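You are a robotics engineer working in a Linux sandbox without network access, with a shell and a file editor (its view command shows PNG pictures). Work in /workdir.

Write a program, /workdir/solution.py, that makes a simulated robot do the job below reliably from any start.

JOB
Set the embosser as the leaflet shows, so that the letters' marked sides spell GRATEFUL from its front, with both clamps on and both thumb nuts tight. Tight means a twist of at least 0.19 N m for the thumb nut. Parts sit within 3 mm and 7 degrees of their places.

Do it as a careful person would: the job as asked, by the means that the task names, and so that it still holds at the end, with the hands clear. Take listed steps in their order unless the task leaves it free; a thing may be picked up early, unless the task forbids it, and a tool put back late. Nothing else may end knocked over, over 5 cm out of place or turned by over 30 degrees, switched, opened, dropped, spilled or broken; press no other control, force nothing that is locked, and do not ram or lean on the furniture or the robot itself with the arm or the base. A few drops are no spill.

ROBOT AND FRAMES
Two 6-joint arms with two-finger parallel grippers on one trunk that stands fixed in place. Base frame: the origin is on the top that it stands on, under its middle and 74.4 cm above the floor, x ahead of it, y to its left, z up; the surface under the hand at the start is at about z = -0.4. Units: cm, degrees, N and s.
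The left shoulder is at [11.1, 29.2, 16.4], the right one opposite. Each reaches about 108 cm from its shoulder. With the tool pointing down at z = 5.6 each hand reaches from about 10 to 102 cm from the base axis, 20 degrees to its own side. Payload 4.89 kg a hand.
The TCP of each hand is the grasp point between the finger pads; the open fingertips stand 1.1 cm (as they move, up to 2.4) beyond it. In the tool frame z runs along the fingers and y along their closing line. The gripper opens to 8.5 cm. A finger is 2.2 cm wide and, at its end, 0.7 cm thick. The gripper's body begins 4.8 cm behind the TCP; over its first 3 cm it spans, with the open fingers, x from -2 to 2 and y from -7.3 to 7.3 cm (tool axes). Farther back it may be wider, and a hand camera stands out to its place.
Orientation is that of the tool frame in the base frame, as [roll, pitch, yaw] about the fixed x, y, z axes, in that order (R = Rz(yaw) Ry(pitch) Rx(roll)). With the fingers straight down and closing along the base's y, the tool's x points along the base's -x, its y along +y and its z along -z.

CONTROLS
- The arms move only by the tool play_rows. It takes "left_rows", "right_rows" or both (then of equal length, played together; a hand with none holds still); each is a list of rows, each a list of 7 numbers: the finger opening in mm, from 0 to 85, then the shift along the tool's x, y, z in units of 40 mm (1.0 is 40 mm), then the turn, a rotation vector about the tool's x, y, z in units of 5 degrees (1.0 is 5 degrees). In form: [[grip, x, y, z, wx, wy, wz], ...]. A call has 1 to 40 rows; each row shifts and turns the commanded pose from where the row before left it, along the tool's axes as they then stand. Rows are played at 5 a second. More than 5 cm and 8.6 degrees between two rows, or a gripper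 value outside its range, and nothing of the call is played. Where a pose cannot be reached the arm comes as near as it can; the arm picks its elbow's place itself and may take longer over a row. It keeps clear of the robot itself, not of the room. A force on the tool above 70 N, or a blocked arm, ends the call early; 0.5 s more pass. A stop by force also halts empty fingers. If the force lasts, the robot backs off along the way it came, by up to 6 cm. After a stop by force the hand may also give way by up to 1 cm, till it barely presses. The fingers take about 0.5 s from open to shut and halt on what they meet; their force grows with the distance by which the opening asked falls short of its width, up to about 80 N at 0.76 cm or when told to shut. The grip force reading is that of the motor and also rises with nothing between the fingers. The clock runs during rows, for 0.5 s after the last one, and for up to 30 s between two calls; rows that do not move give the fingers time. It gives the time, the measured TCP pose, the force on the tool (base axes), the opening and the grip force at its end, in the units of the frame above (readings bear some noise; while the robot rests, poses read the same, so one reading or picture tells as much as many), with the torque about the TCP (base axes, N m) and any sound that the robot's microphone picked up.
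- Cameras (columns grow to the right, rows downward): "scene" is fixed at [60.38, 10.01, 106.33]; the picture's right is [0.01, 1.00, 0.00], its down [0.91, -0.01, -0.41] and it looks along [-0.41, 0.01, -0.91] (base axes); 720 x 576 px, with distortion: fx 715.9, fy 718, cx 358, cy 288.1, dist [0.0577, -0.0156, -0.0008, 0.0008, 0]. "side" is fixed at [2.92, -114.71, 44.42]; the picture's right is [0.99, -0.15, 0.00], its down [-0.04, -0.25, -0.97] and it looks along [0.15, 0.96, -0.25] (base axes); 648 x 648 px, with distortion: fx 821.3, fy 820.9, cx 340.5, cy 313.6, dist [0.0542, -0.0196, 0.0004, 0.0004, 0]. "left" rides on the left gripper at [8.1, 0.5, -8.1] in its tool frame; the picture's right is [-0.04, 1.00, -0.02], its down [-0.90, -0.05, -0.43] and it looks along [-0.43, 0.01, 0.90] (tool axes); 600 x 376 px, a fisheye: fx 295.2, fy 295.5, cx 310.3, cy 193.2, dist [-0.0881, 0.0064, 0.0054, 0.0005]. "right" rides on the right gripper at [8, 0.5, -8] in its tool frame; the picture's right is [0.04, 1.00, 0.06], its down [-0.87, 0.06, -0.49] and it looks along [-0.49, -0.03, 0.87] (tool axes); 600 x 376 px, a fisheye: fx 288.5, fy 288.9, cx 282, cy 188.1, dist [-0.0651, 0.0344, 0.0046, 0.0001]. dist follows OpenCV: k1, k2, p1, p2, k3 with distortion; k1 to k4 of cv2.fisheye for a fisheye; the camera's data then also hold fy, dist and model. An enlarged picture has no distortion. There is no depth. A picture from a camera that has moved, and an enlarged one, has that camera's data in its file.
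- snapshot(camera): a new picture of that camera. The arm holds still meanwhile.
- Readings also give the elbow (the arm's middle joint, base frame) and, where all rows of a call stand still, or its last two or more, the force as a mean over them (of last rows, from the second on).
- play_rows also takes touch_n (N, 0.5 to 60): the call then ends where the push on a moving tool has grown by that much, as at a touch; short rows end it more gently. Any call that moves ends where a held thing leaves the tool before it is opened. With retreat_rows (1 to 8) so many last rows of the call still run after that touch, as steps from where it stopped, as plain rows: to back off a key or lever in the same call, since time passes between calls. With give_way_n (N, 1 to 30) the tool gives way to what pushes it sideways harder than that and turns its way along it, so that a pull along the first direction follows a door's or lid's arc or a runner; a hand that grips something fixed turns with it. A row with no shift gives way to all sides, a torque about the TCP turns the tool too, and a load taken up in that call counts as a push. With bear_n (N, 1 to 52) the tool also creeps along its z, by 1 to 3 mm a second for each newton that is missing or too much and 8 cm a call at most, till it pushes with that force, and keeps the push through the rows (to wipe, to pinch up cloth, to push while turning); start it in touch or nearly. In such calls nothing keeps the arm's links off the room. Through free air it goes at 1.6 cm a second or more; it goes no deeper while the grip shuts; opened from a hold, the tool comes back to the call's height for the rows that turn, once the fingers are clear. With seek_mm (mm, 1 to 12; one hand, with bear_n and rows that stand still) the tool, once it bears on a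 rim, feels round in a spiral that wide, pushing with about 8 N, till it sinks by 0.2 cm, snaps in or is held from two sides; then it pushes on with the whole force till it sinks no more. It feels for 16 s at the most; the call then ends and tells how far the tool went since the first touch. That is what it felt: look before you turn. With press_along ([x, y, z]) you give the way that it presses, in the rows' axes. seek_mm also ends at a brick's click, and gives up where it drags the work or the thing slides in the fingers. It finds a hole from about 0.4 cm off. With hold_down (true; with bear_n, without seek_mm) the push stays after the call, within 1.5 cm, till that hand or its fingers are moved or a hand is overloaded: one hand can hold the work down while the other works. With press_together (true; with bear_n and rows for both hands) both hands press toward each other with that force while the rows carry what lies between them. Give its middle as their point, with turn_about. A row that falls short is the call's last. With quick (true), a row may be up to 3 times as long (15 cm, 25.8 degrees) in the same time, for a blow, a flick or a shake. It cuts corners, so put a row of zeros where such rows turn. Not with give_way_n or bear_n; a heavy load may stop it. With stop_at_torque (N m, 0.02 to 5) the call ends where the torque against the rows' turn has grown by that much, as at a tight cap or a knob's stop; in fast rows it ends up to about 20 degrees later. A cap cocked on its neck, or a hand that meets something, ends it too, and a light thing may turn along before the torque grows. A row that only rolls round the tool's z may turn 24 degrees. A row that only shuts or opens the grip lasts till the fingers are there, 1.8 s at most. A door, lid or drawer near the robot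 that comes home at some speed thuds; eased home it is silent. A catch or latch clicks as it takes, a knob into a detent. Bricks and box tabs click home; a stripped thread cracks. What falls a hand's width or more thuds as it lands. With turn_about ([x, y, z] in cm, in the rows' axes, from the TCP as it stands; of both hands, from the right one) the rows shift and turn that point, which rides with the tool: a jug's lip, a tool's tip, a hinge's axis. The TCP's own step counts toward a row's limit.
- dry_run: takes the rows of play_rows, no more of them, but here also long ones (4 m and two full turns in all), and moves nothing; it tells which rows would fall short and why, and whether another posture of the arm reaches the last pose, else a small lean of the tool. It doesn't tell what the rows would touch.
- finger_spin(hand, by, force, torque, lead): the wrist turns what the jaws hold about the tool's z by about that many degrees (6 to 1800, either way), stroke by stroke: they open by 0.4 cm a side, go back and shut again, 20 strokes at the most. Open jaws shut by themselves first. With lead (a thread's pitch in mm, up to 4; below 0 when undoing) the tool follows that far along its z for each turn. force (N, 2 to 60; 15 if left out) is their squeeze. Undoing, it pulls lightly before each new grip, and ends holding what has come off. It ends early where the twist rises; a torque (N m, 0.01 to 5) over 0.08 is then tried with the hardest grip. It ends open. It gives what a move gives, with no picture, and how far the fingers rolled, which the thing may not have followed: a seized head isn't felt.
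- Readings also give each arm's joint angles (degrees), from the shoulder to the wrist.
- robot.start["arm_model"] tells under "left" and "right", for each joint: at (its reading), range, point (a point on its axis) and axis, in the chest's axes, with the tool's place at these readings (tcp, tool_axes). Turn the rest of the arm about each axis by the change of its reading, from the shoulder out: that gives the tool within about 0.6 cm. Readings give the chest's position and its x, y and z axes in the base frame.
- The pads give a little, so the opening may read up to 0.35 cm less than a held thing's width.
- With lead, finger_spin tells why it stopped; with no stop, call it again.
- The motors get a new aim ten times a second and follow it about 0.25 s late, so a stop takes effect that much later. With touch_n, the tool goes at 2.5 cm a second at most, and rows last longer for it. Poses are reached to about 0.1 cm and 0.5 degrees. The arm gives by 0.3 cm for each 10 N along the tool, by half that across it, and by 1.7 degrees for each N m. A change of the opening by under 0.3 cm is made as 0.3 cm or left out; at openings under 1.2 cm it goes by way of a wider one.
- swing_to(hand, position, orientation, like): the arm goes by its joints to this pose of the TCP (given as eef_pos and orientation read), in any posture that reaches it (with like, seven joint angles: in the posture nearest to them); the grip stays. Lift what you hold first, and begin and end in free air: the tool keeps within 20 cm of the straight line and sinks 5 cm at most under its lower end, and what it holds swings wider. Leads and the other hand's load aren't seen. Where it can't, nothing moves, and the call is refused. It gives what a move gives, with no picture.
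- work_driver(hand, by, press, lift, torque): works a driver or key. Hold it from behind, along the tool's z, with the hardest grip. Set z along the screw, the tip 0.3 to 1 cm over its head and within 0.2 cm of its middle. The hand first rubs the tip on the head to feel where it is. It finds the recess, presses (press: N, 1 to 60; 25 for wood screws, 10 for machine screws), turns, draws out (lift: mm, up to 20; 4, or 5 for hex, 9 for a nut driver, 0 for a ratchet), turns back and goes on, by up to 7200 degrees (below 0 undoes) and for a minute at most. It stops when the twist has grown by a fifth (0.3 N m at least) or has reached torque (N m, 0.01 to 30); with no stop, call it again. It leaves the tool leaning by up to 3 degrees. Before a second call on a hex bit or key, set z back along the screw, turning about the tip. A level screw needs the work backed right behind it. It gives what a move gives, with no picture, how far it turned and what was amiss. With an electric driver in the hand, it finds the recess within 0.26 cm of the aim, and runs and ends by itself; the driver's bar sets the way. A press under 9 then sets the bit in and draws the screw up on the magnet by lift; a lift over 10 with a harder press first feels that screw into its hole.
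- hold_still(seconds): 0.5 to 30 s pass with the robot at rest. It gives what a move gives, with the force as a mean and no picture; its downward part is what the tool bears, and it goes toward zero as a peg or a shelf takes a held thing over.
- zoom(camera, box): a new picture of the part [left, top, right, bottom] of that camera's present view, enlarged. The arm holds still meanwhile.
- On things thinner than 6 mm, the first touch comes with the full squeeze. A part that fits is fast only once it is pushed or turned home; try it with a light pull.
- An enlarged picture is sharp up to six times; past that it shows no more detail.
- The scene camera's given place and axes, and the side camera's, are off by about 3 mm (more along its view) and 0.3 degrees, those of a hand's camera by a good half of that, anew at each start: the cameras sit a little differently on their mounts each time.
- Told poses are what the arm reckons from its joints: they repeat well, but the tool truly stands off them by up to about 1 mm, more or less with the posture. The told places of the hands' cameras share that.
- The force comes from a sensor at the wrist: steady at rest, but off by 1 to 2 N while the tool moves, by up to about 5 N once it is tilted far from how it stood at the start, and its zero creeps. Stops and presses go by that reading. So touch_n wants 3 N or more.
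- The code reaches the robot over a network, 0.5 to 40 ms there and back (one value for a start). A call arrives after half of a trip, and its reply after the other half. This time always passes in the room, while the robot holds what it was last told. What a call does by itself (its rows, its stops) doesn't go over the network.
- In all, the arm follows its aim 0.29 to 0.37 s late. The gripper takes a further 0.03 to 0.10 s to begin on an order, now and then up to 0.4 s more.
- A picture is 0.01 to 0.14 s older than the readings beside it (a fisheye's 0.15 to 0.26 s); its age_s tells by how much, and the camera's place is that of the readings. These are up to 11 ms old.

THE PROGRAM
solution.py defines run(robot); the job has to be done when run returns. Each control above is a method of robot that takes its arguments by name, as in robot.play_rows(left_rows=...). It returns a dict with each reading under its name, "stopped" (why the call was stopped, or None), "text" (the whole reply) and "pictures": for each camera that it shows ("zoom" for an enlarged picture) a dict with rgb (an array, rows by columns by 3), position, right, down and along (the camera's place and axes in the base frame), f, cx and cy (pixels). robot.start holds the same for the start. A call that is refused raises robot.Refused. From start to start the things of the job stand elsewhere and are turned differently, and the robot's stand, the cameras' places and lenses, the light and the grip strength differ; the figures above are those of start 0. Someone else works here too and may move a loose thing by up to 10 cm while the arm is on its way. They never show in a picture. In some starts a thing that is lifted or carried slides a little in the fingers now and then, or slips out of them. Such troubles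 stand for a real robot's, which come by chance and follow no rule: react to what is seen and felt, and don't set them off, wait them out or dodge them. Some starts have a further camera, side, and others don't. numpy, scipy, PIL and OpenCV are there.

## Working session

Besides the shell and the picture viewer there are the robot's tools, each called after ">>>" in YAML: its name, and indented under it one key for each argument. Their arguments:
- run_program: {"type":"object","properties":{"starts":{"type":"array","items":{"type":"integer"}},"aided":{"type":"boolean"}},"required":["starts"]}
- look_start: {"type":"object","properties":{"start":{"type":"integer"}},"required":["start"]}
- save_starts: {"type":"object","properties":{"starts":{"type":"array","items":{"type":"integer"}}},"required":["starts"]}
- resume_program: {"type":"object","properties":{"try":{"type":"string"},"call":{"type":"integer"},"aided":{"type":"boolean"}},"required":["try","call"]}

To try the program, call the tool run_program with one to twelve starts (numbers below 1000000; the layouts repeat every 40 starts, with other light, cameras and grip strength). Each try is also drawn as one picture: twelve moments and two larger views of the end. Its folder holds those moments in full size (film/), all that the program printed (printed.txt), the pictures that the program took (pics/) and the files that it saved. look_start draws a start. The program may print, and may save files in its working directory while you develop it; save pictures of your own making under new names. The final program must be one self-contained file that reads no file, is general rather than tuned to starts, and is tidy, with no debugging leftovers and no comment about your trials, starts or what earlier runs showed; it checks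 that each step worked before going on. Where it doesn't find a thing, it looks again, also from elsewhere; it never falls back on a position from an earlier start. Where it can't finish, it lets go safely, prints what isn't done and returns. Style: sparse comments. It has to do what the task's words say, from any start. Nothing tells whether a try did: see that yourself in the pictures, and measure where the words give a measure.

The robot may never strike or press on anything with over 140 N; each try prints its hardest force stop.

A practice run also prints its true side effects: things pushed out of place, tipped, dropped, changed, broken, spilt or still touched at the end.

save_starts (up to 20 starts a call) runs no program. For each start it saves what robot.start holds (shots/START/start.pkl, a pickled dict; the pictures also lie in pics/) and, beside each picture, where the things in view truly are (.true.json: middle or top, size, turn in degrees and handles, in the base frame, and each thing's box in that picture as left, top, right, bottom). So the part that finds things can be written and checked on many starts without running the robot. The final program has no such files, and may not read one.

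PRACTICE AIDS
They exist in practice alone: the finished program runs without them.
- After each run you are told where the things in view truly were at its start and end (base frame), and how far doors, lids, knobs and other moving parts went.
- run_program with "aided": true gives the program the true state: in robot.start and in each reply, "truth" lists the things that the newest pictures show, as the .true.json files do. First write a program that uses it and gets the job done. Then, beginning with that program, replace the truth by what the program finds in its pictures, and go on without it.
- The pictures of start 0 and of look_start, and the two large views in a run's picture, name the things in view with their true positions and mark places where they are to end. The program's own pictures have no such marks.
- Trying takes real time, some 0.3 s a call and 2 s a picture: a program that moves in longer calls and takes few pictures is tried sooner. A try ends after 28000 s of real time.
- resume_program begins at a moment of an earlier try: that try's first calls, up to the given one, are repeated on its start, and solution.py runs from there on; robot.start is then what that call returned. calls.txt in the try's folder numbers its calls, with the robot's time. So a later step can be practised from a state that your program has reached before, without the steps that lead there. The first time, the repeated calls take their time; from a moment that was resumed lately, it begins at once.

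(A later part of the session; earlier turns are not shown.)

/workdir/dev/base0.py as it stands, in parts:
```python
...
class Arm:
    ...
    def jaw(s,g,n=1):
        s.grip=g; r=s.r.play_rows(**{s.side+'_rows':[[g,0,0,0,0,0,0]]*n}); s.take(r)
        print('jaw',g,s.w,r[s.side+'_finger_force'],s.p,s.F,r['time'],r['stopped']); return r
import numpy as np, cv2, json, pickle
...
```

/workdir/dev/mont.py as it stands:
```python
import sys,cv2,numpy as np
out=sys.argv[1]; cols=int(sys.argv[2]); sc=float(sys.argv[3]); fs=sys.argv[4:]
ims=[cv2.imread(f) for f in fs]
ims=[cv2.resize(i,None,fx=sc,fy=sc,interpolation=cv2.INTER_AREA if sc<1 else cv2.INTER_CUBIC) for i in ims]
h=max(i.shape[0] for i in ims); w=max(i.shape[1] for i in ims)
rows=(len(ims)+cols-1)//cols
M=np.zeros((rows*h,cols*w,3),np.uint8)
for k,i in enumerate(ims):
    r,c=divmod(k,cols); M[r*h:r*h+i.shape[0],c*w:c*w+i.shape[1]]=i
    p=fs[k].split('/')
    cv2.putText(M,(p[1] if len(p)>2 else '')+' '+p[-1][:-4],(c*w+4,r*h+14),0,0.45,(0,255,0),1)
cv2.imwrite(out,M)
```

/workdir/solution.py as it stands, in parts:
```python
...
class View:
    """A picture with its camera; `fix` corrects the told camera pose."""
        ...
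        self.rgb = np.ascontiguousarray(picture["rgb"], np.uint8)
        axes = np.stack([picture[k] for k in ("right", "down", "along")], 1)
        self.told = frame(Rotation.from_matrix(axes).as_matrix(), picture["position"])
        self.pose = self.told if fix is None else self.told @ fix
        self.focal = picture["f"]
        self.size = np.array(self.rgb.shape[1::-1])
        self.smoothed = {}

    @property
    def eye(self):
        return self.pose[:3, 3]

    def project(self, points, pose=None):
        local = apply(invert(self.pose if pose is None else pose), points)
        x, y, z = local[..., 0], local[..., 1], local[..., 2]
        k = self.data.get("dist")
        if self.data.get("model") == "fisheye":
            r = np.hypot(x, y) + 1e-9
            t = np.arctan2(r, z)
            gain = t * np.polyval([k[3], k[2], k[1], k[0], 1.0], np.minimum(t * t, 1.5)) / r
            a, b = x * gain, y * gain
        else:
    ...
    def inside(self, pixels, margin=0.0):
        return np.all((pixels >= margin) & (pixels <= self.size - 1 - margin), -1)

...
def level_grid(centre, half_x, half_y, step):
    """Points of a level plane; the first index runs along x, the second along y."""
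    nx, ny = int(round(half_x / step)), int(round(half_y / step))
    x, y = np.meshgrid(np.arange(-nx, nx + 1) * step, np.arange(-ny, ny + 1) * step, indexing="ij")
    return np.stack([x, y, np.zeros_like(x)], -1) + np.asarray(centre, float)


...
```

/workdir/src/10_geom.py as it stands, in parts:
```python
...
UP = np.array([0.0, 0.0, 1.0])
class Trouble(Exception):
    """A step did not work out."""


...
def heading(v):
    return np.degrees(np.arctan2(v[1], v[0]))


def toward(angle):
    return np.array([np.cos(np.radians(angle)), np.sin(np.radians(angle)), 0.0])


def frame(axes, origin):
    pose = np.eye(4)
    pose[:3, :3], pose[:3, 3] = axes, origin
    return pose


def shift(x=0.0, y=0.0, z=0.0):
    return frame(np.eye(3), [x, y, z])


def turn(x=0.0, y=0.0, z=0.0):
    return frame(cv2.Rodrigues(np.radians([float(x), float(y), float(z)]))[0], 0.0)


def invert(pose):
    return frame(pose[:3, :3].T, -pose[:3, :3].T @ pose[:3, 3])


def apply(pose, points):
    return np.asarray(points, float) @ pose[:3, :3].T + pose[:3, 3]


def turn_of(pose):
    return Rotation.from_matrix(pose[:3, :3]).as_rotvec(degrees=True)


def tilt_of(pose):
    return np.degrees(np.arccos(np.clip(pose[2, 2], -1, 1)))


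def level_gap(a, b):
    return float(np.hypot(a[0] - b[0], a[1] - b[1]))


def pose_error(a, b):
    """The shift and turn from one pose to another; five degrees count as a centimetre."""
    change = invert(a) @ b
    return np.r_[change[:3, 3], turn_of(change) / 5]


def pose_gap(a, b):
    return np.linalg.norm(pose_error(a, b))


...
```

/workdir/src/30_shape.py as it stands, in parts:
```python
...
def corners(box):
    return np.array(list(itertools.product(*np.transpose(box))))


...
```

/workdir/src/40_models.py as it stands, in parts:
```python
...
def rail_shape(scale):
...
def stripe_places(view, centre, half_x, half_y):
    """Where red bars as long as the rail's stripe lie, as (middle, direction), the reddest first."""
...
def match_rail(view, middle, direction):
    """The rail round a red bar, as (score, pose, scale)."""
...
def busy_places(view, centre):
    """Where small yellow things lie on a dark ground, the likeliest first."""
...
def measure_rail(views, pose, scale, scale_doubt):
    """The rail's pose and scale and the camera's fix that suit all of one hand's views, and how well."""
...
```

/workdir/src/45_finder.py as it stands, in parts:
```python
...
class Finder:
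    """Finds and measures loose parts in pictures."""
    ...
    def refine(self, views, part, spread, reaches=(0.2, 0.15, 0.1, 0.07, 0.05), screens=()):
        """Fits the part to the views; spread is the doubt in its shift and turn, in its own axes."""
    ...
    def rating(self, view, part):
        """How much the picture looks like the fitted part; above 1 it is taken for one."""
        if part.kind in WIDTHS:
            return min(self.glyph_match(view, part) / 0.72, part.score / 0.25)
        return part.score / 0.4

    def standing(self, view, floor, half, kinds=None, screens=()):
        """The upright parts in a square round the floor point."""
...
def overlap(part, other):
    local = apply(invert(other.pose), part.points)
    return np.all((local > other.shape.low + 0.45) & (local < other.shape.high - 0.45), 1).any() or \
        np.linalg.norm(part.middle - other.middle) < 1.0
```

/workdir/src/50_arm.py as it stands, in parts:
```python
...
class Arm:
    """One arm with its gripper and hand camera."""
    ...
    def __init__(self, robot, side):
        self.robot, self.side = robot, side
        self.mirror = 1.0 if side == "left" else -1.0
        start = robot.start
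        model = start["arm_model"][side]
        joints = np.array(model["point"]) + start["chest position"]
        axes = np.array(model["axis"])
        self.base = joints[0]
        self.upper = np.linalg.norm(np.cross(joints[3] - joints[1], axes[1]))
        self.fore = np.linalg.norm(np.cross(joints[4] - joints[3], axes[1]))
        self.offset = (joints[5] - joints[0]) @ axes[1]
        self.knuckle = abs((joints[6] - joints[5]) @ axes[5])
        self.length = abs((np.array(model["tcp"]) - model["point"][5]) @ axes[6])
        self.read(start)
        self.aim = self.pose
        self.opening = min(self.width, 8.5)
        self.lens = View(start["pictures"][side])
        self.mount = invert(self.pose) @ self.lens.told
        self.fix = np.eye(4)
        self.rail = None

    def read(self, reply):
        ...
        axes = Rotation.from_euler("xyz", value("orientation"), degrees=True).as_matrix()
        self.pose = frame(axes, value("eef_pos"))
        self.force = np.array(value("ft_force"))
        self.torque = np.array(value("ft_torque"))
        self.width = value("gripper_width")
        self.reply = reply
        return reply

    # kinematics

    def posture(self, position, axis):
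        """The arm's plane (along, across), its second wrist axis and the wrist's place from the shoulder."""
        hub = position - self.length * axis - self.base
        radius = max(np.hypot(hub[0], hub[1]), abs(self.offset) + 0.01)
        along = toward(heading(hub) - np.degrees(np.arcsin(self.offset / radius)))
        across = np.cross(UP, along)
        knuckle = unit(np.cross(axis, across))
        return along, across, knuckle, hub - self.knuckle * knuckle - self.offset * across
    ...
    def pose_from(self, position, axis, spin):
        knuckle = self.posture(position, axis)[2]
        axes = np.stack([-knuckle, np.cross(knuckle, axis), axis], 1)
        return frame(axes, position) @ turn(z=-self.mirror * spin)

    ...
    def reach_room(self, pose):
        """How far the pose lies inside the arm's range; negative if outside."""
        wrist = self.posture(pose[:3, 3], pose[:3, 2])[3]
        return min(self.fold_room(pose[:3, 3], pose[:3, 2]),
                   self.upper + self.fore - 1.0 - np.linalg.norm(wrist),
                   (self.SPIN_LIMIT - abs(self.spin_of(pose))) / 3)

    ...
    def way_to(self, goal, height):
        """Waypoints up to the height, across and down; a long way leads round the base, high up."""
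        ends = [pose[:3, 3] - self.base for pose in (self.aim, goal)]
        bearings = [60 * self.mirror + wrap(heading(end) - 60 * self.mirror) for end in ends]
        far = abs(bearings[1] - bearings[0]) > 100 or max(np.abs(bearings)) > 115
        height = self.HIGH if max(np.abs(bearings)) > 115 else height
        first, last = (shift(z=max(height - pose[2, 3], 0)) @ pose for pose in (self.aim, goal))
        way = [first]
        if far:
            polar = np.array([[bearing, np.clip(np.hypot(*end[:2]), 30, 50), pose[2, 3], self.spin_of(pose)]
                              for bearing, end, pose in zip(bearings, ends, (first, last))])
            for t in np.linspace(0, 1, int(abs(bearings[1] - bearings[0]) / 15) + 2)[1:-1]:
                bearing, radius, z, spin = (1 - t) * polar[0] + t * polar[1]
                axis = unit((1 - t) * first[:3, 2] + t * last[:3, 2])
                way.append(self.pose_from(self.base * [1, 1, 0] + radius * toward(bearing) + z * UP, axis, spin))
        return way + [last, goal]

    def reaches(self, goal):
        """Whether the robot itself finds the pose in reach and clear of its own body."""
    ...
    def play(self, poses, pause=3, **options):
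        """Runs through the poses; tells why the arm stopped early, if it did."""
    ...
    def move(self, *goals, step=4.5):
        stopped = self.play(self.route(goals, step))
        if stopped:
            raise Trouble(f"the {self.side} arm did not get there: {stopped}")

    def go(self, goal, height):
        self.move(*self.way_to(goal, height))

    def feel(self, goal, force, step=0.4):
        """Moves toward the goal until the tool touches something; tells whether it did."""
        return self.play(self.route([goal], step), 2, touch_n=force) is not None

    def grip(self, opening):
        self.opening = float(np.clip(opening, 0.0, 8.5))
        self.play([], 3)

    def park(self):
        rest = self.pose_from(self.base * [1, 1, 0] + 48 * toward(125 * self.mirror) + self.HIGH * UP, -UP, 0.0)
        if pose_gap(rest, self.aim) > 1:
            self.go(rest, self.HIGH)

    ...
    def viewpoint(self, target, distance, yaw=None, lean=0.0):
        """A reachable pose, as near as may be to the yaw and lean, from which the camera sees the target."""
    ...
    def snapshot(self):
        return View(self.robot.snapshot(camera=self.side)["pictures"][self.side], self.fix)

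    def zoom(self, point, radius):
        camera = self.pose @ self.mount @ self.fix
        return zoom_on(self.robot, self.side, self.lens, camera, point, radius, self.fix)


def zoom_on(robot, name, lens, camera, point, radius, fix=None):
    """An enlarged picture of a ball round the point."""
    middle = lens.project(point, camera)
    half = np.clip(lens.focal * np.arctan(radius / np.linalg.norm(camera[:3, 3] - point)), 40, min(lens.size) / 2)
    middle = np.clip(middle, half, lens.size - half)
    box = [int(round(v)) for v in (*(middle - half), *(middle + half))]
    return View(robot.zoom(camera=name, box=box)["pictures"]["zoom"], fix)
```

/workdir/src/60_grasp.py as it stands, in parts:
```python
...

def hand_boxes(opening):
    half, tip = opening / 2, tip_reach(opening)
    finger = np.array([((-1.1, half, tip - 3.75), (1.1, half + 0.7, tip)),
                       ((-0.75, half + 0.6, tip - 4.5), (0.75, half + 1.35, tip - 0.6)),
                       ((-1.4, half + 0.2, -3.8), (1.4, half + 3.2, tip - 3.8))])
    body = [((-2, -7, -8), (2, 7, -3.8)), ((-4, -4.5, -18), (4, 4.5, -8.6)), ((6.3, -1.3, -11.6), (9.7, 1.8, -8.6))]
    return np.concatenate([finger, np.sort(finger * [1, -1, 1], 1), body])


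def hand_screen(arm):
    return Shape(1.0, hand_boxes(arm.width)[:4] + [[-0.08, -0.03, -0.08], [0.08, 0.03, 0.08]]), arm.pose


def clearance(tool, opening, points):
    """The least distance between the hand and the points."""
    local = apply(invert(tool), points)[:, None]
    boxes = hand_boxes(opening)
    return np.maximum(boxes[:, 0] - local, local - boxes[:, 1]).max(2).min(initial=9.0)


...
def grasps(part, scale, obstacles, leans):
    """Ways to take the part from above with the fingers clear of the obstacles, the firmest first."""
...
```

```bash
cd /workdir && python3 - <<'E'
s=open('/workdir/src/50_arm.py').read()
s=s.replace('''        far = abs(bearings[1] - bearings[0]) > 100 or max(np.abs(bearings)) > 115
        height = self.HIGH if max(np.abs(bearings)) > 115 else height
''','''        far = max(np.abs(bearings)) > 115
        height = self.HIGH if far else height
''')
s=s.replace('''"""Waypoints up to the height, across and down; a long way leads round the base, high up."""''','''"""Waypoints up to the height, across and down; to and from behind the base they go round, high up."""''')
s=s.replace('''        self.move(*self.way_to(goal, height))
''','''        self.move(*self.way_to(goal, height))
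        if pose_gap(self.aim, self.pose) > 0.1:
            note('resync', pose_error(self.aim, self.pose))  #DEV
            self.aim = self.pose
''')
s=s.replace('''    # kinematics
''','''    @property
    def holding(self):
        return self.width > self.opening + 0.15

    # kinematics
''')
open('/workdir/src/50_arm.py','w').write(s)
E
cat >> src/60_grasp.py <<'E'


def distinct(options):
    """The first grasp of each orientation."""
    firsts = {}
    for grasp in options:
        firsts.setdefault(tuple(np.round(grasp.hold[:3, :3], 2).ravel()), grasp)
    return list(firsts.values())


def lowest(tool, opening):
    """The heights of the lowest finger corner and of the lowest corner of the rest of the hand."""
    heights = [apply(tool, corners(box))[:, 2].min() for box in hand_boxes(opening)]
    return min(heights[:4]), min(heights[4:])
E
python3 - <<'E'
s=open('/workdir/src/60_grasp.py').read()
s=s.replace('''    return np.concatenate([finger, np.sort(finger * [1, -1, 1], 1), body])''','''    return np.array([np.sort(box * [1, side, 1], 0) for box in finger for side in (1, -1)] + body)''')
s=s.replace('''def hand_boxes(opening):
''','''def hand_boxes(opening):
    """Pads, their backings, knuckles, body and camera, in the tool's frame."""
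''')
open('/workdir/src/60_grasp.py','w').write(s)
E
cat > src/70_bench.py <<'E'


# ---------------------------------------------------------------- what is where

@dataclass(eq=False)
class Slot:
    name: str
    kind: str
    x: float
    z: float = 0.0
    yaw: float = 0.0
    seen: np.ndarray = None     # the fitted part's pose in the rail's frame
    tight: bool = False


def list_slots():
    """The places to fill, in the leaflet's order."""
    row = STUD_X - BLOCK_END
    widths = np.array([WIDTHS[letter] for letter in WORD])
    gap = (2 * row - widths.sum()) / (len(WORD) + 1)
    middles = np.cumsum(widths + gap) - widths / 2 - row
    return [Slot("left clamp", "clamp", -STUD_X),
            *(Slot(f"letter {letter}", letter, x) for letter, x in zip(WORD, middles)),
            Slot("right clamp", "clamp", STUD_X, yaw=180),
            Slot("left thumb nut", "nut", -STUD_X, TONGUE_HEIGHT),
            Slot("right thumb nut", "nut", STUD_X, TONGUE_HEIGHT)]


class Bench:
    """Keeps track of the rail and the parts by looking."""

    FIELD = 12.0    # half the side of the square that one wide picture covers

    def __init__(self, robot):
        self.robot = robot
        self.arms = [Arm(robot, side) for side in ("left", "right")]
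        self.slots = list_slots()
        self.loose = []
        self.last_seen = {}
        self.active = self.finder = self.overview = self.rail = self.scale = None

    @property
    def table(self):
        return self.rail[2, 3] - RAIL_HEIGHT * self.scale

    def seat(self, arm, slot):
        rail = self.rail if arm.rail is None else arm.rail
        return rail @ shift(slot.x * self.scale, 0, slot.z * self.scale) @ turn(z=slot.yaw)

    def fitted(self, arm):
        rail = self.rail if arm.rail is None else arm.rail
        return [self.finder.part(slot.kind, rail @ slot.seen) for slot in self.slots if slot.seen is not None]

    def obstacles(self, arm, near, but=None):
        """Points on the rail and on the parts round a place."""
        rail = self.rail if arm.rail is None else arm.rail
        top = level_grid([0, 0, 0], 12.8 * self.scale, 3.5 * self.scale, 0.5).reshape(-1, 3)
        others = [part.points for part in self.loose + self.fitted(arm)
                  if but is None or np.linalg.norm(part.middle - but.middle) > 0.8]
        points = np.concatenate([apply(rail, rail_shape(self.scale).points), apply(rail, top), *others])
        return points[np.linalg.norm(points - near, axis=1) < 6.5]

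    def over_rail(self, point):
        return bool(np.all(np.abs(apply(invert(self.rail), point)[:2]) < self.scale * np.array([12.9, 3.6])))

    # the rail

    def find_rail(self):
        for arm in self.arms:
            arm.park()
        self.overview = View(self.robot.snapshot(camera="scene")["pictures"]["scene"])
        for view in itertools.chain([self.overview], self.sweep()):
            for middle, direction in stripe_places(view, [42, 0, RAIL_HEIGHT - 0.4], 45, 110)[:4]:
                score, self.rail, self.scale = match_rail(view, middle, direction)
                note('rail', score, self.rail[:3, 3], heading(self.rail[:3, 0]), self.scale)  #DEV
                if score > 0.14:
                    return
        raise Trouble("the embosser was not found")

    def sweep(self):
        """Pictures from each hand, high over its side of the bench."""
        for arm in self.arms:
            for bearing in (-55, -15, 25, 65):
                place = arm.base * [1, 1, 0] + 40 * toward(bearing * arm.mirror) + arm.HIGH * UP
                arm.go(arm.pose_from(place, -UP, 0.0), arm.HIGH)
                yield arm.snapshot()
            arm.park()

    def use(self, arm):
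        """Clears the bench for the arm. On its first use it measures the rail, and with that its own camera."""
        for other in self.arms:
            if other is not arm:
                other.park()
        self.active = arm
        if arm.rail is not None:
            return
        arm.opening = 8.5
        views = []
        for end, facing, lean in ((-1, 0, 0), (1, 0, 0), (1, 0, 30), (1, 180, 0), (-1, 180, 0), (-1, 180, 30)):
            target = apply(self.rail, [end * STUD_X * self.scale, 0, 0])
            pose = arm.viewpoint(target, 18, heading(self.rail[:3, 0]) + facing, lean)
            if pose is not None:
                arm.go(pose, self.table + 13)
                views.append(arm.zoom(target, 6.0))
        (arm.rail, scale, arm.fix), share = measure_rail(views, self.rail, self.scale, 1e-4 if self.finder else 0.03)
        note('CAL', arm.side, len(views), share, arm.rail[:3, 3], heading(arm.rail[:3, 0]), scale, arm.fix[:3, 3], turn_of(arm.fix))  #DEV
        if self.finder is None:
            self.rail, self.scale, self.finder = arm.rail, scale, Finder(scale)
        keep('cal', side=arm.side, rail=arm.rail, fix=arm.fix, scale=self.scale)  #DEV

    # the parts

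    def survey(self):
        self.find_rail()
        self.trays = busy_places(self.overview, self.rail[:3, 3])
        views = [zoom_on(self.robot, "scene", self.overview, self.overview.pose, place, self.FIELD + 1)
                 for place in self.trays[:2]]
        self.use(max(self.arms, key=lambda arm: arm.reach_room(arm.pose_from(self.rail[:3, 3] + 25 * UP, -UP, 0))))
        for view, place in zip(views, self.trays):
            self.take_stock(view, place)

    def take_stock(self, view, place):
        """Replaces what is known of the parts round the place by what the view shows."""
        floor = np.array([*place[:2], self.table + TRAY_FLOOR])
        found = self.finder.standing(view, floor, self.FIELD)
        keep('stock', view=view, floor=floor)  #DEV
        for part in found:
            raised = slid_along_sight(view, part, self.rail[2, 3])
            if self.over_rail(raised.middle):
                part.pose = raised.pose
        fitted = self.fitted(self.active)
        found = [part for part in found if not any(overlap(part, other) for other in fitted)]

        def outdated(part):
            covered = np.abs(part.middle - floor).max() < self.FIELD - 2 and view.inside(view.project(part.middle), 60)
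            return covered or any(overlap(part, new) or part.kind == new.kind in WIDTHS for new in found)

        self.loose = [part for part in self.loose if not outdated(part)] + found
        note('stock', place[:2], ' '.join(f'{p.kind}:{r:.1f}' for r, p in self.finder.rated if p in found), '|', ' '.join(f'{p.kind}:{r:.1f}' for r, p in self.finder.rated if r > .8 and not any(overlap(p, q) for q in found + fitted)))  #DEV

    def look(self, arm, place, yaw=None):
        """A wide picture of the place from the hand, or None if the arm cannot get one."""
        self.use(arm)
        target = np.array([*place[:2], self.table + 2])
        pose = arm.viewpoint(target, 44, yaw)
        if pose is None:
            return None
        arm.go(pose, pose[2, 3])
        view = arm.zoom(target, self.FIELD + 1)
        self.take_stock(view, target)
        return view

    def search_places(self, kind):
        hint = self.last_seen.get(kind)
        near = [] if hint is None else [hint] + [hint + 15 * toward(angle) for angle in range(0, 360, 60)]
        grid = apply(self.rail, level_grid([0, -3, 0], 57, 19, 19).reshape(-1, 3))
        return near + self.trays + sorted(grid, key=lambda place: level_gap(place, (near + self.trays)[0]))

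    def find(self, kind):
        """A loose part of the kind, searched for if none is known."""
        for place in [None] + self.search_places(kind):
            if place is not None:
                arms = sorted(self.arms, key=lambda arm: abs(level_gap(arm.base, place) - 50) - 15 * (arm is self.active))
                self.look(arms[0], place)
            known = [part for part in self.loose if part.kind == kind]
            if known:
                return max(known, key=lambda part: part.score + part.upright)
        return None


def slid_along_sight(view, part, level):
    """The part moved along the line of sight so that it stands at the level."""
    sight = apply(part.pose, [*part.shape.middle[:2], part.shape.high[2]]) - view.eye
    return replace(part, pose=shift(*sight * (level - part.points[:, 2].min()) / sight[2]) @ part.pose)
E
cat > src/80_job.py <<'E'


# ---------------------------------------------------------------- the job

class Job:
    SQUEEZE = 0.55      # how far short of a part's width the fingers are sent
    TWIST = 0.32        # N m, well over what counts as tight
    LEANS = (0, 12, 24, 36, -12)
    ROLLING_LEANS = (0, 15, 30, 45, 60, -15, -30)

    def __init__(self, robot):
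        self.bench = Bench(robot)
        self.origin = None      # where the tool took up the part that it holds

    # planning

    def direct_plans(self, arm, part, slot):
        """Grasps with which the arm can take the part straight to its slot, each with that goal."""
        bench = self.bench
        goal = bench.seat(arm, slot)
        there = bench.obstacles(arm, apply(goal, part.shape.middle), part)
        leans = self.LEANS if part.upright else self.ROLLING_LEANS
        options = [grasp for grasp in grasps(part, bench.scale, bench.obstacles(arm, part.middle, part), leans)
                   if self.suits(slot, goal, grasp, there, 0.17)]
        for grasp in distinct(options):
            if min(arm.reach_room(pose @ grasp.hold) for pose in (part.pose, goal)) > 0.6:
                yield grasp, goal

    @staticmethod
    def suits(slot, goal, grasp, obstacles, margin):
        """Whether the part can go into its slot in this grasp, with the fingers closing across the channel."""
        tool = goal @ grasp.hold
        return (abs(grasp.hold[1, 1]) > (0.0 if slot.kind == "nut" else 0.9) and tool[2, 2] < -0.7
                and min(clearance(tool, grasp.width + spare, obstacles) for spare in (-0.1, 0.7)) > margin)

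    def plan(self, slot):
        """Looks at a part for the slot and gives the arm, the part, the grasp and where the part is to go."""
        bench = self.bench
        part = bench.find(slot.kind)
        if part is None:
            raise Lost(f"no part for the {slot.name} was found")
        for planner in (self.direct_plans,):
            costs = {arm: next((grasp.cost for grasp, _ in planner(arm, part, slot)), None) for arm in bench.arms}
            arms = [arm for arm in bench.arms if costs[arm] is not None]
            for arm in sorted(arms, key=lambda arm: costs[arm] + 0.5 * (arm is not bench.active)):
                bench.last_seen[part.kind] = part.middle
                if bench.look(arm, part.middle) is None:
                    continue
                seen = [other for other in bench.loose if other.kind == part.kind and level_gap(other.middle, part.middle) < 2.5]
                if not seen:
                    raise Trouble(f"the part for the {slot.name} is no longer where it was")
                part = seen[0]
                for grasp, goal in itertools.islice(planner(arm, part, slot), 12):
                    if arm.reaches(part.pose @ grasp.hold) and arm.reaches(goal @ grasp.hold):
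                        return arm, part, grasp, goal
        raise Trouble(f"there is no way to take the part for the {slot.name}")

    # picking up

    def pick(self, arm, part, grasp):
        bench, finder = self.bench, self.bench.finder
        arm.opening = grasp.opening
        arm.go(shift(z=4) @ part.pose @ grasp.hold, bench.table + 25)
        view, screens = arm.zoom(part.middle, part.shape.radius + 1.0), [hand_screen(arm)]
        keep('close', view=view, part=part, tool=arm.pose, width=arm.width)  #DEV
        close = finder.refine([view], part, [0.3, 0.3, 0.3, 0, 0, 4], (0.35, 0.3, 0.2, 0.15, 0.1, 0.07, 0.05, 0.04), screens)
        levels = [arm.rail[2, 3]] if bench.over_rail(close.middle) else [bench.table, bench.table + TRAY_FLOOR]
        level = min(levels, key=lambda z: abs(z - close.pose[2, 3]))
        note('  close', part.kind, pose_error(part.pose, close.pose), 'z', close.pose[2, 3] - bench.table, close.score, finder.rating(view, close))  #DEV
        close = finder.refine([view], slid_along_sight(view, close, level), [0.1, 0.1, 0.01, 0, 0, 2], (0.07, 0.05), screens)
        if finder.rating(view, close) < 1 or pose_gap(close.pose, part.pose) > 1.2:
            raise Trouble("the part is not where it was seen")
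        tool = close.pose @ grasp.hold
        arm.move(shift(z=2.8) @ tool)
        if arm.feel(tool, 5):
            raise Trouble("the fingers met something beside the part")
        arm.grip(grasp.width - self.SQUEEZE)
        note('  grip', close.pose[:3, 3], heading(close.pose[:3, 0]), arm.width, grasp.width, arm.force, arm.reply[arm.side + '_finger_force'])  #DEV
        bench.loose.remove(part)
        self.origin = tool
        if not -0.35 < arm.width - grasp.width < 0.25:
            raise Trouble("the fingers did not close on the part")
        grasp.hold = invert(close.pose) @ arm.pose
        self.measure_hold(arm, close, grasp)  #DEV
        return close

    def measure_hold(self, arm, part, grasp):
        """Looks how the part sits in the fingers now."""
        finder = self.bench.finder
        if not arm.holding:
            raise Trouble("the part slipped out of the fingers")
        held = replace(part, pose=arm.pose @ invert(grasp.hold))
        view, screens = arm.zoom(held.middle, held.shape.radius + 1.0), [hand_screen(arm)]
        keep('held', view=view, part=held, tool=arm.pose, width=arm.width)  #DEV
        seen = finder.refine([view], held, [0.15, 0.15, 0.15, 1, 3, 1], (0.25, 0.2, 0.15, 0.1, 0.07, 0.05, 0.04), screens)
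        note('  held', pose_error(held.pose, seen.pose) * [1, 1, 1, 5, 5, 5], seen.score, finder.rating(view, seen), arm.width)  #DEV
        if finder.rating(view, seen) < 1:
            raise Trouble("the part has shifted too far in the fingers")
        grasp.hold = invert(seen.pose) @ arm.pose

    # fitting

    def insert(self, arm, part, grasp, slot, goal):
        scale = self.bench.scale
        aside = 0.3 if part.kind in WIDTHS else 0.0
        depth = 1.45 * scale - slot.z * scale if part.kind == "nut" else 0.0

        def tool_at(x, y, z):
            return shift(*arm.rail[:3, :3] @ [x, y, z]) @ goal @ grasp.hold

        def offset():
            return ((arm.pose @ invert(grasp.hold))[:3, 3] - goal[:3, 3]) @ arm.rail[:3, :3]

        clear = (FACE_HEIGHT - slot.z) * scale + 0.7
        arm.go(tool_at(aside, 0, clear + 0.6), tool_at(0, 0, clear + 1.0)[2, 3])
        for x, y in ((0, 0), (0.1, 0), (0, 0.12), (0, -0.12), (-0.12, 0), (0.25, 0)):
            self.measure_hold(arm, part, grasp)
            arm.move(tool_at(aside + x, y, clear))
            touched = arm.feel(tool_at(aside + x, y, depth - 0.5), 4, 0.25)
            note('  down', touched, offset(), arm.force)  #DEV
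            if offset()[2] < depth + 0.35:
                break
            arm.move(tool_at(aside + x, y, clear + 0.6))
        else:
            raise Trouble(f"the {slot.name} did not go down into its place")
        if aside:
            self.measure_hold(arm, part, grasp)
            arm.feel(shift(*-offset()[0] * arm.rail[:3, 0]) @ arm.aim, 6, 1.0)
            note('  side', offset(), arm.force)  #DEV
        self.release(arm)

    def release(self, arm):
        arm.grip(arm.width + 0.6)
        self.origin = None
        arm.move(shift(z=4) @ arm.aim, step=1.5)

    def confirm(self, arm, slot):
        """Looks whether the part sits in the slot."""
        bench, finder = self.bench, self.bench.finder
        seat = bench.seat(arm, slot)
        part = finder.part(slot.kind, shift(z=0.4 * (slot.kind == "nut" and not slot.tight)) @ seat)
        slot.seen = None
        screens = [hand_screen(arm), (rail_shape(bench.scale), arm.rail)]
        screens += [(other.shape, other.pose) for other in bench.fitted(arm)]
        view = arm.zoom(part.middle, part.shape.radius + 1.0)
        keep('seat', view=view, part=part, tool=arm.pose, width=arm.width)  #DEV
        spread = [0.02, 0.02, 0.3, 0, 0, 0] if slot.kind == "nut" else [0.2, 0.1, 0.01, 0, 0, 2]
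        part = finder.refine([view], part, spread, screens=screens)
        error = pose_error(seat, part.pose)
        note('SEAT', slot.name, error * [1, 1, 1, 5, 5, 5], part.score, finder.rating(view, part), arm.reply['time'])  #DEV
        bench.last_seen[slot.kind] = part.middle
        if finder.rating(view, part) < 1 or np.hypot(*error[:2]) > 0.17:
            raise Trouble(f"the {slot.name} does not sit in its place")
        slot.seen = invert(arm.rail) @ part.pose

    def fill(self, slot):
        arm, part, grasp, goal = self.plan(slot)
        note('PLAN', slot.name, arm.side, grasp.hold[:3, 3], 'lean', 180 - tilt_of(grasp.hold), 'open', grasp.opening - grasp.width, 'cost', grasp.cost)  #DEV
        part = self.pick(arm, part, grasp)
        self.insert(arm, part, grasp, slot, goal)
        self.confirm(arm, slot)

    # tightening

    def strokes(self, arm, slot):
        """Arcs of tool poses, clockwise from above, over which the fingers can turn the nut; the best first."""
        bench = self.bench
        nut = bench.finder.part("nut", bench.seat(arm, slot))
        obstacles = bench.obstacles(arm, nut.middle, nut)
        options = [grasp for grasp in grasps(nut, bench.scale, obstacles, self.LEANS) if abs(grasp.hold[1, 1]) > 0.99]
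        arcs = []
        for grasp in distinct(options):
            poses = [nut.pose @ turn(z=angle) @ grasp.hold for angle in range(40, -41, -8)]
            free = [arm.reach_room(pose) > 0.5 and clearance(pose, grasp.width + 0.6, obstacles) > 0.12 for pose in poses]
            for usable, run in itertools.groupby(zip(free, poses), lambda entry: entry[0]):
                arc = [pose for _, pose in run]
                if usable and len(arc) > 4:
                    arcs.append((grasp.cost - 2 * np.log(len(arc)), arc))
        return sorted(arcs, key=lambda entry: entry[0])

    def tighten(self, slot):
        bench = self.bench
        options = [(cost + 0.5 * (arm is not bench.active), arm, arc)
                   for arm in bench.arms for cost, arc in self.strokes(arm, slot)[:1]]
        for _, arm, _ in sorted(options, key=lambda option: option[0]):
            bench.use(arm)
            for _, arc in self.strokes(arm, slot):
                if arm.reaches(arc[0]) and arm.reaches(arc[-1]):
                    self.run_down(arm, arc)
                    slot.tight = True
                    arm.move(shift(z=4) @ arm.aim, step=1.5)
                    self.confirm(arm, slot)
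                    return
        raise Trouble(f"no hand can turn the {slot.name}")

    def run_down(self, arm, arc):
        """Spins the nut down with a light grip, then twists it with a firm one until it is tight."""
        width = 2 * NUT_RADIUS * self.bench.scale
        arm.opening = width + 0.6
        arm.go(shift(z=3) @ arc[0], arc[0][2, 3] + 4)
        if arm.feel(arc[0], 5):
            raise Trouble("the fingers met something beside the nut")
        seated = False
        for stroke in range(450 // len(arc)):
            arm.play(arc[::-1][1:] if stroke else [], 0) if False else arm.move(arc[0])
            zero = arm.torque[2]
            arm.grip(width - (0.75 if seated else 0.35))
            if not arm.holding:
                raise Trouble("the nut is not between the fingers")
            twist = 0.0
            if seated:
                for a, b in zip(arc, arc[1:]):
                    for part in (0.25, 0.5, 0.75, 1.0):
                        if twist < self.TWIST:
                            leg = part * pose_error(a, b)
                            arm.play([a @ shift(*leg[:3]) @ turn(*5 * leg[3:])], 1)
                            twist = arm.torque[2] - zero
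                            note('   twist', twist, arm.force, arm.width)  #DEV
            else:
                seated = arm.play(arc[1:], 0, stop_at_torque=0.1) is not None or arm.torque[2] - zero > 0.1
                if seated or stroke < 2: note('  stroke', stroke, seated, arm.torque[2] - zero, arm.force, arm.width, arm.reply['time'])  #DEV
            arm.grip(width + 0.6)
            if twist >= self.TWIST:
                return
        raise Trouble("the nut did not get tight")

    # the whole

    def back_off(self):
        """After a step that failed: sets down what is held and lifts the hand."""
        arm = self.bench.active
        if arm is None:
            return
        if arm.holding and self.origin is not None:
            arm.go(shift(z=3) @ self.origin, self.bench.table + 11)
            arm.feel(shift(z=-0.5) @ self.origin, 4, 0.25)
        self.release(arm)

    def attempt(self, step, slot, done):
        for _ in range(8):
            if done():
                return
            try:
                step(slot)
            except Trouble as trouble:
                print(f"{slot.name}: {trouble}")
                keep('trouble', view=self.bench.active.snapshot())  #DEV
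                if self.origin is not None and not self.bench.active.holding:
                    self.bench.last_seen[slot.kind] = self.bench.active.pose[:3, 3]
                self.back_off()
        if not done():
            raise Lost(f"the {slot.name} failed too often")

    def work(self):
        bench = self.bench
        bench.survey()
        for slot in bench.slots:
            self.attempt(self.fill, slot, lambda: slot.seen is not None)
            if slot.kind == "nut":
                self.attempt(self.tighten, slot, lambda: slot.tight)


def run(robot):
    job = Job(robot)
    try:
        job.work()
    except (Trouble, Lost) as trouble:
        print(f"Stopped: {trouble}")
    for arm in job.bench.arms:
        arm.move(shift(z=max(arm.HIGH - arm.aim[2, 3], 0)) @ arm.aim)
    missing = [slot.name for slot in job.bench.slots if slot.seen is None or slot.kind == "nut" and not slot.tight]
    print(f"Not done: {', '.join(missing)}" if missing else "The embosser is set.")
    finish(missing)  #DEV
E
cat > dev/hooks.py <<'E'


import pickle, time
KEPT = []
def note(*a): print(*[(np.round(x, 2).tolist() if isinstance(x, np.ndarray) else round(float(x), 3)) if isinstance(x, (float, np.ndarray, np.floating)) else x for x in a])
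def keep(tag, **k):
    if 'view' in k:
        v = k.pop('view'); k['cam'] = {a: b for a, b in v.data.items() if a != 'rgb'}; k['campose'] = v.pose; k['sum'] = int(v.rgb.sum())
    if 'part' in k:
        p = k.pop('part'); k['kind'] = p.kind; k['pose'] = p.pose
    KEPT.append((tag, k)); pickle.dump(KEPT, open('kept.pkl', 'wb'))
def finish(missing):
    print('\n' * 3000, 'MISSING', missing, 'troubles', sum(t == 'trouble' for t, _ in KEPT), 'cpu %.0f' % time.process_time())
E
cat > build.sh <<'E'
#!/bin/bash
cd /workdir
if [ "$1" = final ]; then cat src/*.py | grep -v '#DEV' > solution.py; else cat src/*.py dev/hooks.py $1 > solution.py; fi
python3 -m py_compile solution.py && wc -l solution.py
E
chmod +x build.sh
python3 - <<'E'
g=open('/workdir/src/10_geom.py').read()
g=g.replace('''    """A step did not work out."""
''','''    """A step did not work out, but may be tried again."""


class Lost(Exception):
    """The job cannot go on."""
''')
open('/workdir/src/10_geom.py','w').write(g)
j=open('/workdir/src/80_job.py').read()
j=j.replace("arm.play(arc[::-1][1:] if stroke else [], 0) if False else arm.move(arc[0])","arm.play([pose for pose in arc[::-1] if pose_gap(pose, arc[0]) < pose_gap(arm.aim, arc[0]) - 0.1], 0)")
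j=j.replace('''        options = [grasp for grasp in grasps(part, bench.scale, bench.obstacles(arm, part.middle, part), leans)
                   if self.suits(slot, goal, grasp, there, 0.17)]
        for grasp in distinct(options):
            if min(arm.reach_room(pose @ grasp.hold) for pose in (part.pose, goal)) > 0.6:
                yield grasp, goal
''','''        options = grasps(part, bench.scale, bench.obstacles(arm, part.middle, part), leans)

        def goals(grasp):
            turns = [side - heading(grasp.hold[:3, 1]) for side in (90, -90)] if slot.kind == "nut" else [0]
            return [goal @ turn(z=yaw) for yaw in turns]

        for grasp in distinct(grasp for grasp in options if self.suits(slot, goals(grasp)[0], grasp, there, 0.17)):
            for end in goals(grasp):
                if min(arm.reach_room(pose @ grasp.hold) for pose in (part.pose, end)) > 0.6:
                    yield grasp, end
''')
open('/workdir/src/80_job.py','w').write(j)
E
./build.sh
```

```text
1420 solution.py
```

>>> run_program:
  starts: [7]

```text
start 7: the program ran to its end; ended at 153 s after 75 calls; force stops 0; side effects: none; picture: runs/014_start7/film.png
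truly, at the start (base frame, cm): letter g stamp middle [24.5, 29.9, 1.4], turned -84.0 degrees; letter r stamp middle [27.2, 33.2, 1.4], turned 38.0 degrees; letter a stamp middle [20.1, 33.4, 1.4], turned 157.0 degrees; letter t stamp middle [23.7, -27.4, 1.3], turned -53.0 degrees; letter e stamp middle [36.1, 34.7, 1.4], turned 41.0 degrees; letter f stamp middle [27.6, 27.6, 1.4], turned -89.0 degrees; letter u stamp middle [31.9, 36.3, 1.4], turned 17.0 degrees; letter l stamp middle [27.7, 41.2, 1.4], turned -3.0 degrees; end clamp middle [28.4, -24.9, 1.1], turned 103.0 degrees; end clamp middle [33.3, -24.9, 1.1], turned 104.0 degrees; thumb nut middle [23.1, -19.2, 0.6], turned 142.0 degrees; thumb nut middle [22.8, -32.1, 0.6], turned -165.0 degrees; leaflet middle [58.1, -3.5, 12.6], turned -86.0 degrees; bead jar middle [64.0, -37.2, 4.6], turned 150.0 degrees; letter p stamp middle [31.8, 30.5, 1.3], turned -135.0 degrees; clamp tray middle [28.5, -25.8, 0.0], turned -88.0 degrees
truly, at the end (base frame, cm): letter g stamp middle [24.5, 29.9, 1.4], turned -84.0 degrees; letter r stamp middle [27.2, 33.2, 1.4], turned 38.0 degrees; letter a stamp middle [20.1, 33.4, 1.4], turned 157.0 degrees; letter t stamp middle [23.7, -27.4, 1.3], turned -53.0 degrees; letter e stamp middle [36.1, 34.7, 1.4], turned 41.0 degrees; letter f stamp middle [27.6, 27.6, 1.4], turned -89.0 degrees; letter u stamp middle [31.9, 36.3, 1.4], turned 17.0 degrees; letter l stamp middle [27.7, 41.2, 1.4], turned -3.0 degrees; end clamp middle [28.4, -24.9, 1.1], turned 103.0 degrees; end clamp middle [33.3, -24.9, 1.1], turned 104.0 degrees; thumb nut middle [23.1, -19.2, 0.6], turned 142.0 degrees; thumb nut middle [22.8, -32.1, 0.6], turned -165.0 degrees





































































































































































































































































































































































































































































































































































































































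
































































































































































































































































































































































































































































































































































































































































































































































































































































































































































































































































































































































































































































































































































































































































































































































































































































































































































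 MISSING ['left clamp', 'letter G', 'letter R', 'letter A', 'letter T', 'letter E', 'letter F', 'letter U', 'letter L', 'right clamp', 'left thumb nut', 'right thumb nut'] troubles 8 cpu 30
```

```bash
cd /workdir; grep -v '^$' runs/014_start7/printed.txt | cut -c1-220 | head -40; ls runs/014_start7 runs/014_start7/pics | head -30
```

```text
resync [0.04, 0.07, 0.07, -0.04, 0.04, -0.02]
resync [0.02, -0.09, -0.08, 0.0, -0.02, 0.02]
rail 0.335 [34.42, 3.48, 1.23] -89.111 1.04
resync [-0.11, 0.1, 0.23, -0.0, -0.06, -0.0]
view share 0.82 [34.42, 3.39, 1.24] -89.355
view share 0.768 [34.47, 3.39, 1.26] -89.295
view share 0.876 [34.49, 3.37, 1.16] -89.361
view share 0.869 [34.02, 3.07, 1.25] -89.321
view share 0.78 [33.94, 2.99, 1.2] -89.262
view share 0.847 [33.92, 3.09, 1.14] -89.348
CAL left 6 0.744 [34.21, 3.22, 1.25] -89.102 1.04 [0.27, -0.15, -0.09] [-0.02, -0.09, -0.25]
stock [32.67, -45.52] L:1.2 L:1.1 L:1.1 L:1.1 L:1.1 L:1.0 nut:1.0 clamp:1.0 | L:1.0 L:0.9 L:0.9 L:0.9 L:0.8 L:0.8 nut:0.8 nut:0.8 nut:0.9 nut:0.8 clamp:1.0 clamp:1.0
stock [28.17, 32.48] F:1.3 U:1.3 A:1.2 E:1.2 P:1.3 K:1.3 R:1.3 L:1.3 G:1.2 L:1.2 | L:0.8 L:0.9 F:0.9 P:0.9 F:0.9 P:0.9 clamp:0.9
resync [0.06, -0.09, 0.03, 0.02, -0.0, -0.02]
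resync [-0.01, 0.12, 0.01, -0.04, -0.02, -0.0]
resync [-0.04, -0.05, -0.05, -0.0, -0.08, -0.06]
resync [0.04, 0.12, -0.16, 0.02, 0.06, 0.02]
view share 0.828 [34.2, 2.96, 1.59] -89.416
view share 0.747 [34.32, 2.94, 1.58] -89.371
view share 0.854 [34.3, 3.2, 1.67] -89.322
view share 0.822 [34.28, 3.55, 1.58] -89.387
view share 0.722 [34.19, 3.62, 1.58] -89.425
view share 0.846 [34.19, 3.29, 1.67] -89.361
CAL right 6 0.743 [34.25, 3.24, 1.12] -89.111 1.042 [-0.04, 0.04, 0.5] [-0.02, 0.13, -0.24]
resync [0.24, -0.12, -0.02, 0.0, -0.06, 0.05]
stock [36.36, -50.78] L:1.1 L:1.1 L:1.1 L:1.1 L:1.1 L:1.0 L:1.0 clamp:1.1 clamp:1.2 | L:0.8 L:0.9 L:0.9 L:1.0 L:0.8 L:0.9 L:0.9
resync [-0.01, 0.11, -0.01, -0.04, -0.02, -0.02]
left clamp: there is no way to take the part for the left clamp
left clamp: there is no way to take the part for the left clamp
left clamp: there is no way to take the part for the left clamp
left clamp: there is no way to take the part for the left clamp
left clamp: there is no way to take the part for the left clamp
left clamp: there is no way to take the part for the left clamp
left clamp: there is no way to take the part for the left clamp
left clamp: there is no way to take the part for the left clamp
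GAP 4.301 time: 150.1
left_eef_pos: [-21.38, 81.35, 65.67]
left_orientation: [-179.9, 0.3, -38.8]
left_ft_force: [-0.5, 0.2, 0.4]
left_ft_torque: [-0.01, -0.04, -0.04]
runs/014_start7:
calls.txt
film
film.png
kept.pkl
pics
printed.txt
solution.py

runs/014_start7/pics:
000_left.json
000_left.png
000_right.json
000_right.png
000_scene.json
000_scene.png
000_side.json
000_side.png
005_scene.json
005_scene.png
006_zoom.json
006_zoom.png
007_zoom.json
007_zoom.png
012_zoom.json
012_zoom.png
015_zoom.json
015_zoom.png
019_zoom.json
019_zoom.png
```

```bash
cd /workdir && wc -l src/*; grep -v '^$' runs/014_start7/printed.txt | cut -c1-220 | tail -28; tail -25 runs/014_start7/calls.txt | tr '\n' ';'; python3 dev/mont.py view/a.png 3 0.8 runs/014_start7/pics/00[567]*.png
```

```text
   96 src/10_geom.py
   71 src/20_view.py
  202 src/30_shape.py
  146 src/40_models.py
  128 src/45_finder.py
  217 src/50_arm.py
   95 src/60_grasp.py
  174 src/70_bench.py
  278 src/80_job.py
 1407 total
left clamp: there is no way to take the part for the left clamp
left clamp: there is no way to take the part for the left clamp
left clamp: there is no way to take the part for the left clamp
left clamp: there is no way to take the part for the left clamp
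GAP 4.301 time: 150.1
left_eef_pos: [-21.38, 81.35, 65.67]
left_orientation: [-179.9, 0.3, -38.8]
left_ft_force: [-0.5, 0.2, 0.4]
left_ft_torque: [-0.01, -0.04, -0.04]
left_gripper_width: 8.51
left_finger_force: 0.1
left_joint angles: [-141.1, 25.5, 0.0, 1.2, 27.0, 89.9, 0.1]
left_elbow: [-7.79, 53.99, 54.79]
left hand out of reach, approached as far as the arm can: row 1 (row 1: joint 3 at its end (1 is at the shoulder); short by 1.3 cm and 0.0 degrees)
right_eef_pos: [-21.47, -81.41, 38.01]
right_orientation: [179.8, 0.1, 38.9]
right_ft_force: [0.0, -0.1, 0.0]
right_ft_torque: [0.01, -0.01, 0.0]
right_gripper_width: 8.51
right_finger_force: 0.0
right_joint angles: [-141.2, -4.0, 0.0, 89.0, 85.1, 89.8, -0.1]
right_elbow: [8.7, -40.7, 58.8]
left joints allow a turn about the tool's z of: [170.0, -170.0]
chest position: [-0.0, -0.0, 16.4]
chest axes: [[1.0, 0.0, 0.0], [0.0, 1.0, 0.0], [0.0, 0.0, 1.0]]
Stopped: the left arm did not get there: it fell short
Not done: left clamp, letter G, letter R, letter A, letter T, letter E, letter F, letter U, letter L, right clamp, left thumb nut, right thumb nut
 MISSING ['left clamp', 'letter G', 'letter R', 'letter A', 'letter T', 'letter E', 'letter F', 'letter U', 'letter L', 'right clamp', 'left thumb nut', 'right thumb nut'] troubles 8 cpu 30
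51 111.5 s play_rows;52 113.4 s play_rows;53 115.8 s snapshot;54 117.0 s play_rows;55 118.8 s play_rows;56 121.2 s snapshot;57 122.4 s play_rows;58 124.2 s play_rows;59 126.6 s snapshot;60 127.8 s play_rows;61 129.7 s play_rows;62 132.1 s snapshot;63 133.3 s play_rows;64 135.1 s play_rows;65 137.6 s snapshot;66 138.8 s play_rows;67 140.7 s play_rows;68 143.1 s snapshot;69 144.3 s play_rows;70 145.5 s play_rows;71 148.1 s snapshot;72 149.3 s play_rows;73 150.1 s play_rows;74 151.3 s play_rows;75 152.6 s play_rows;
```

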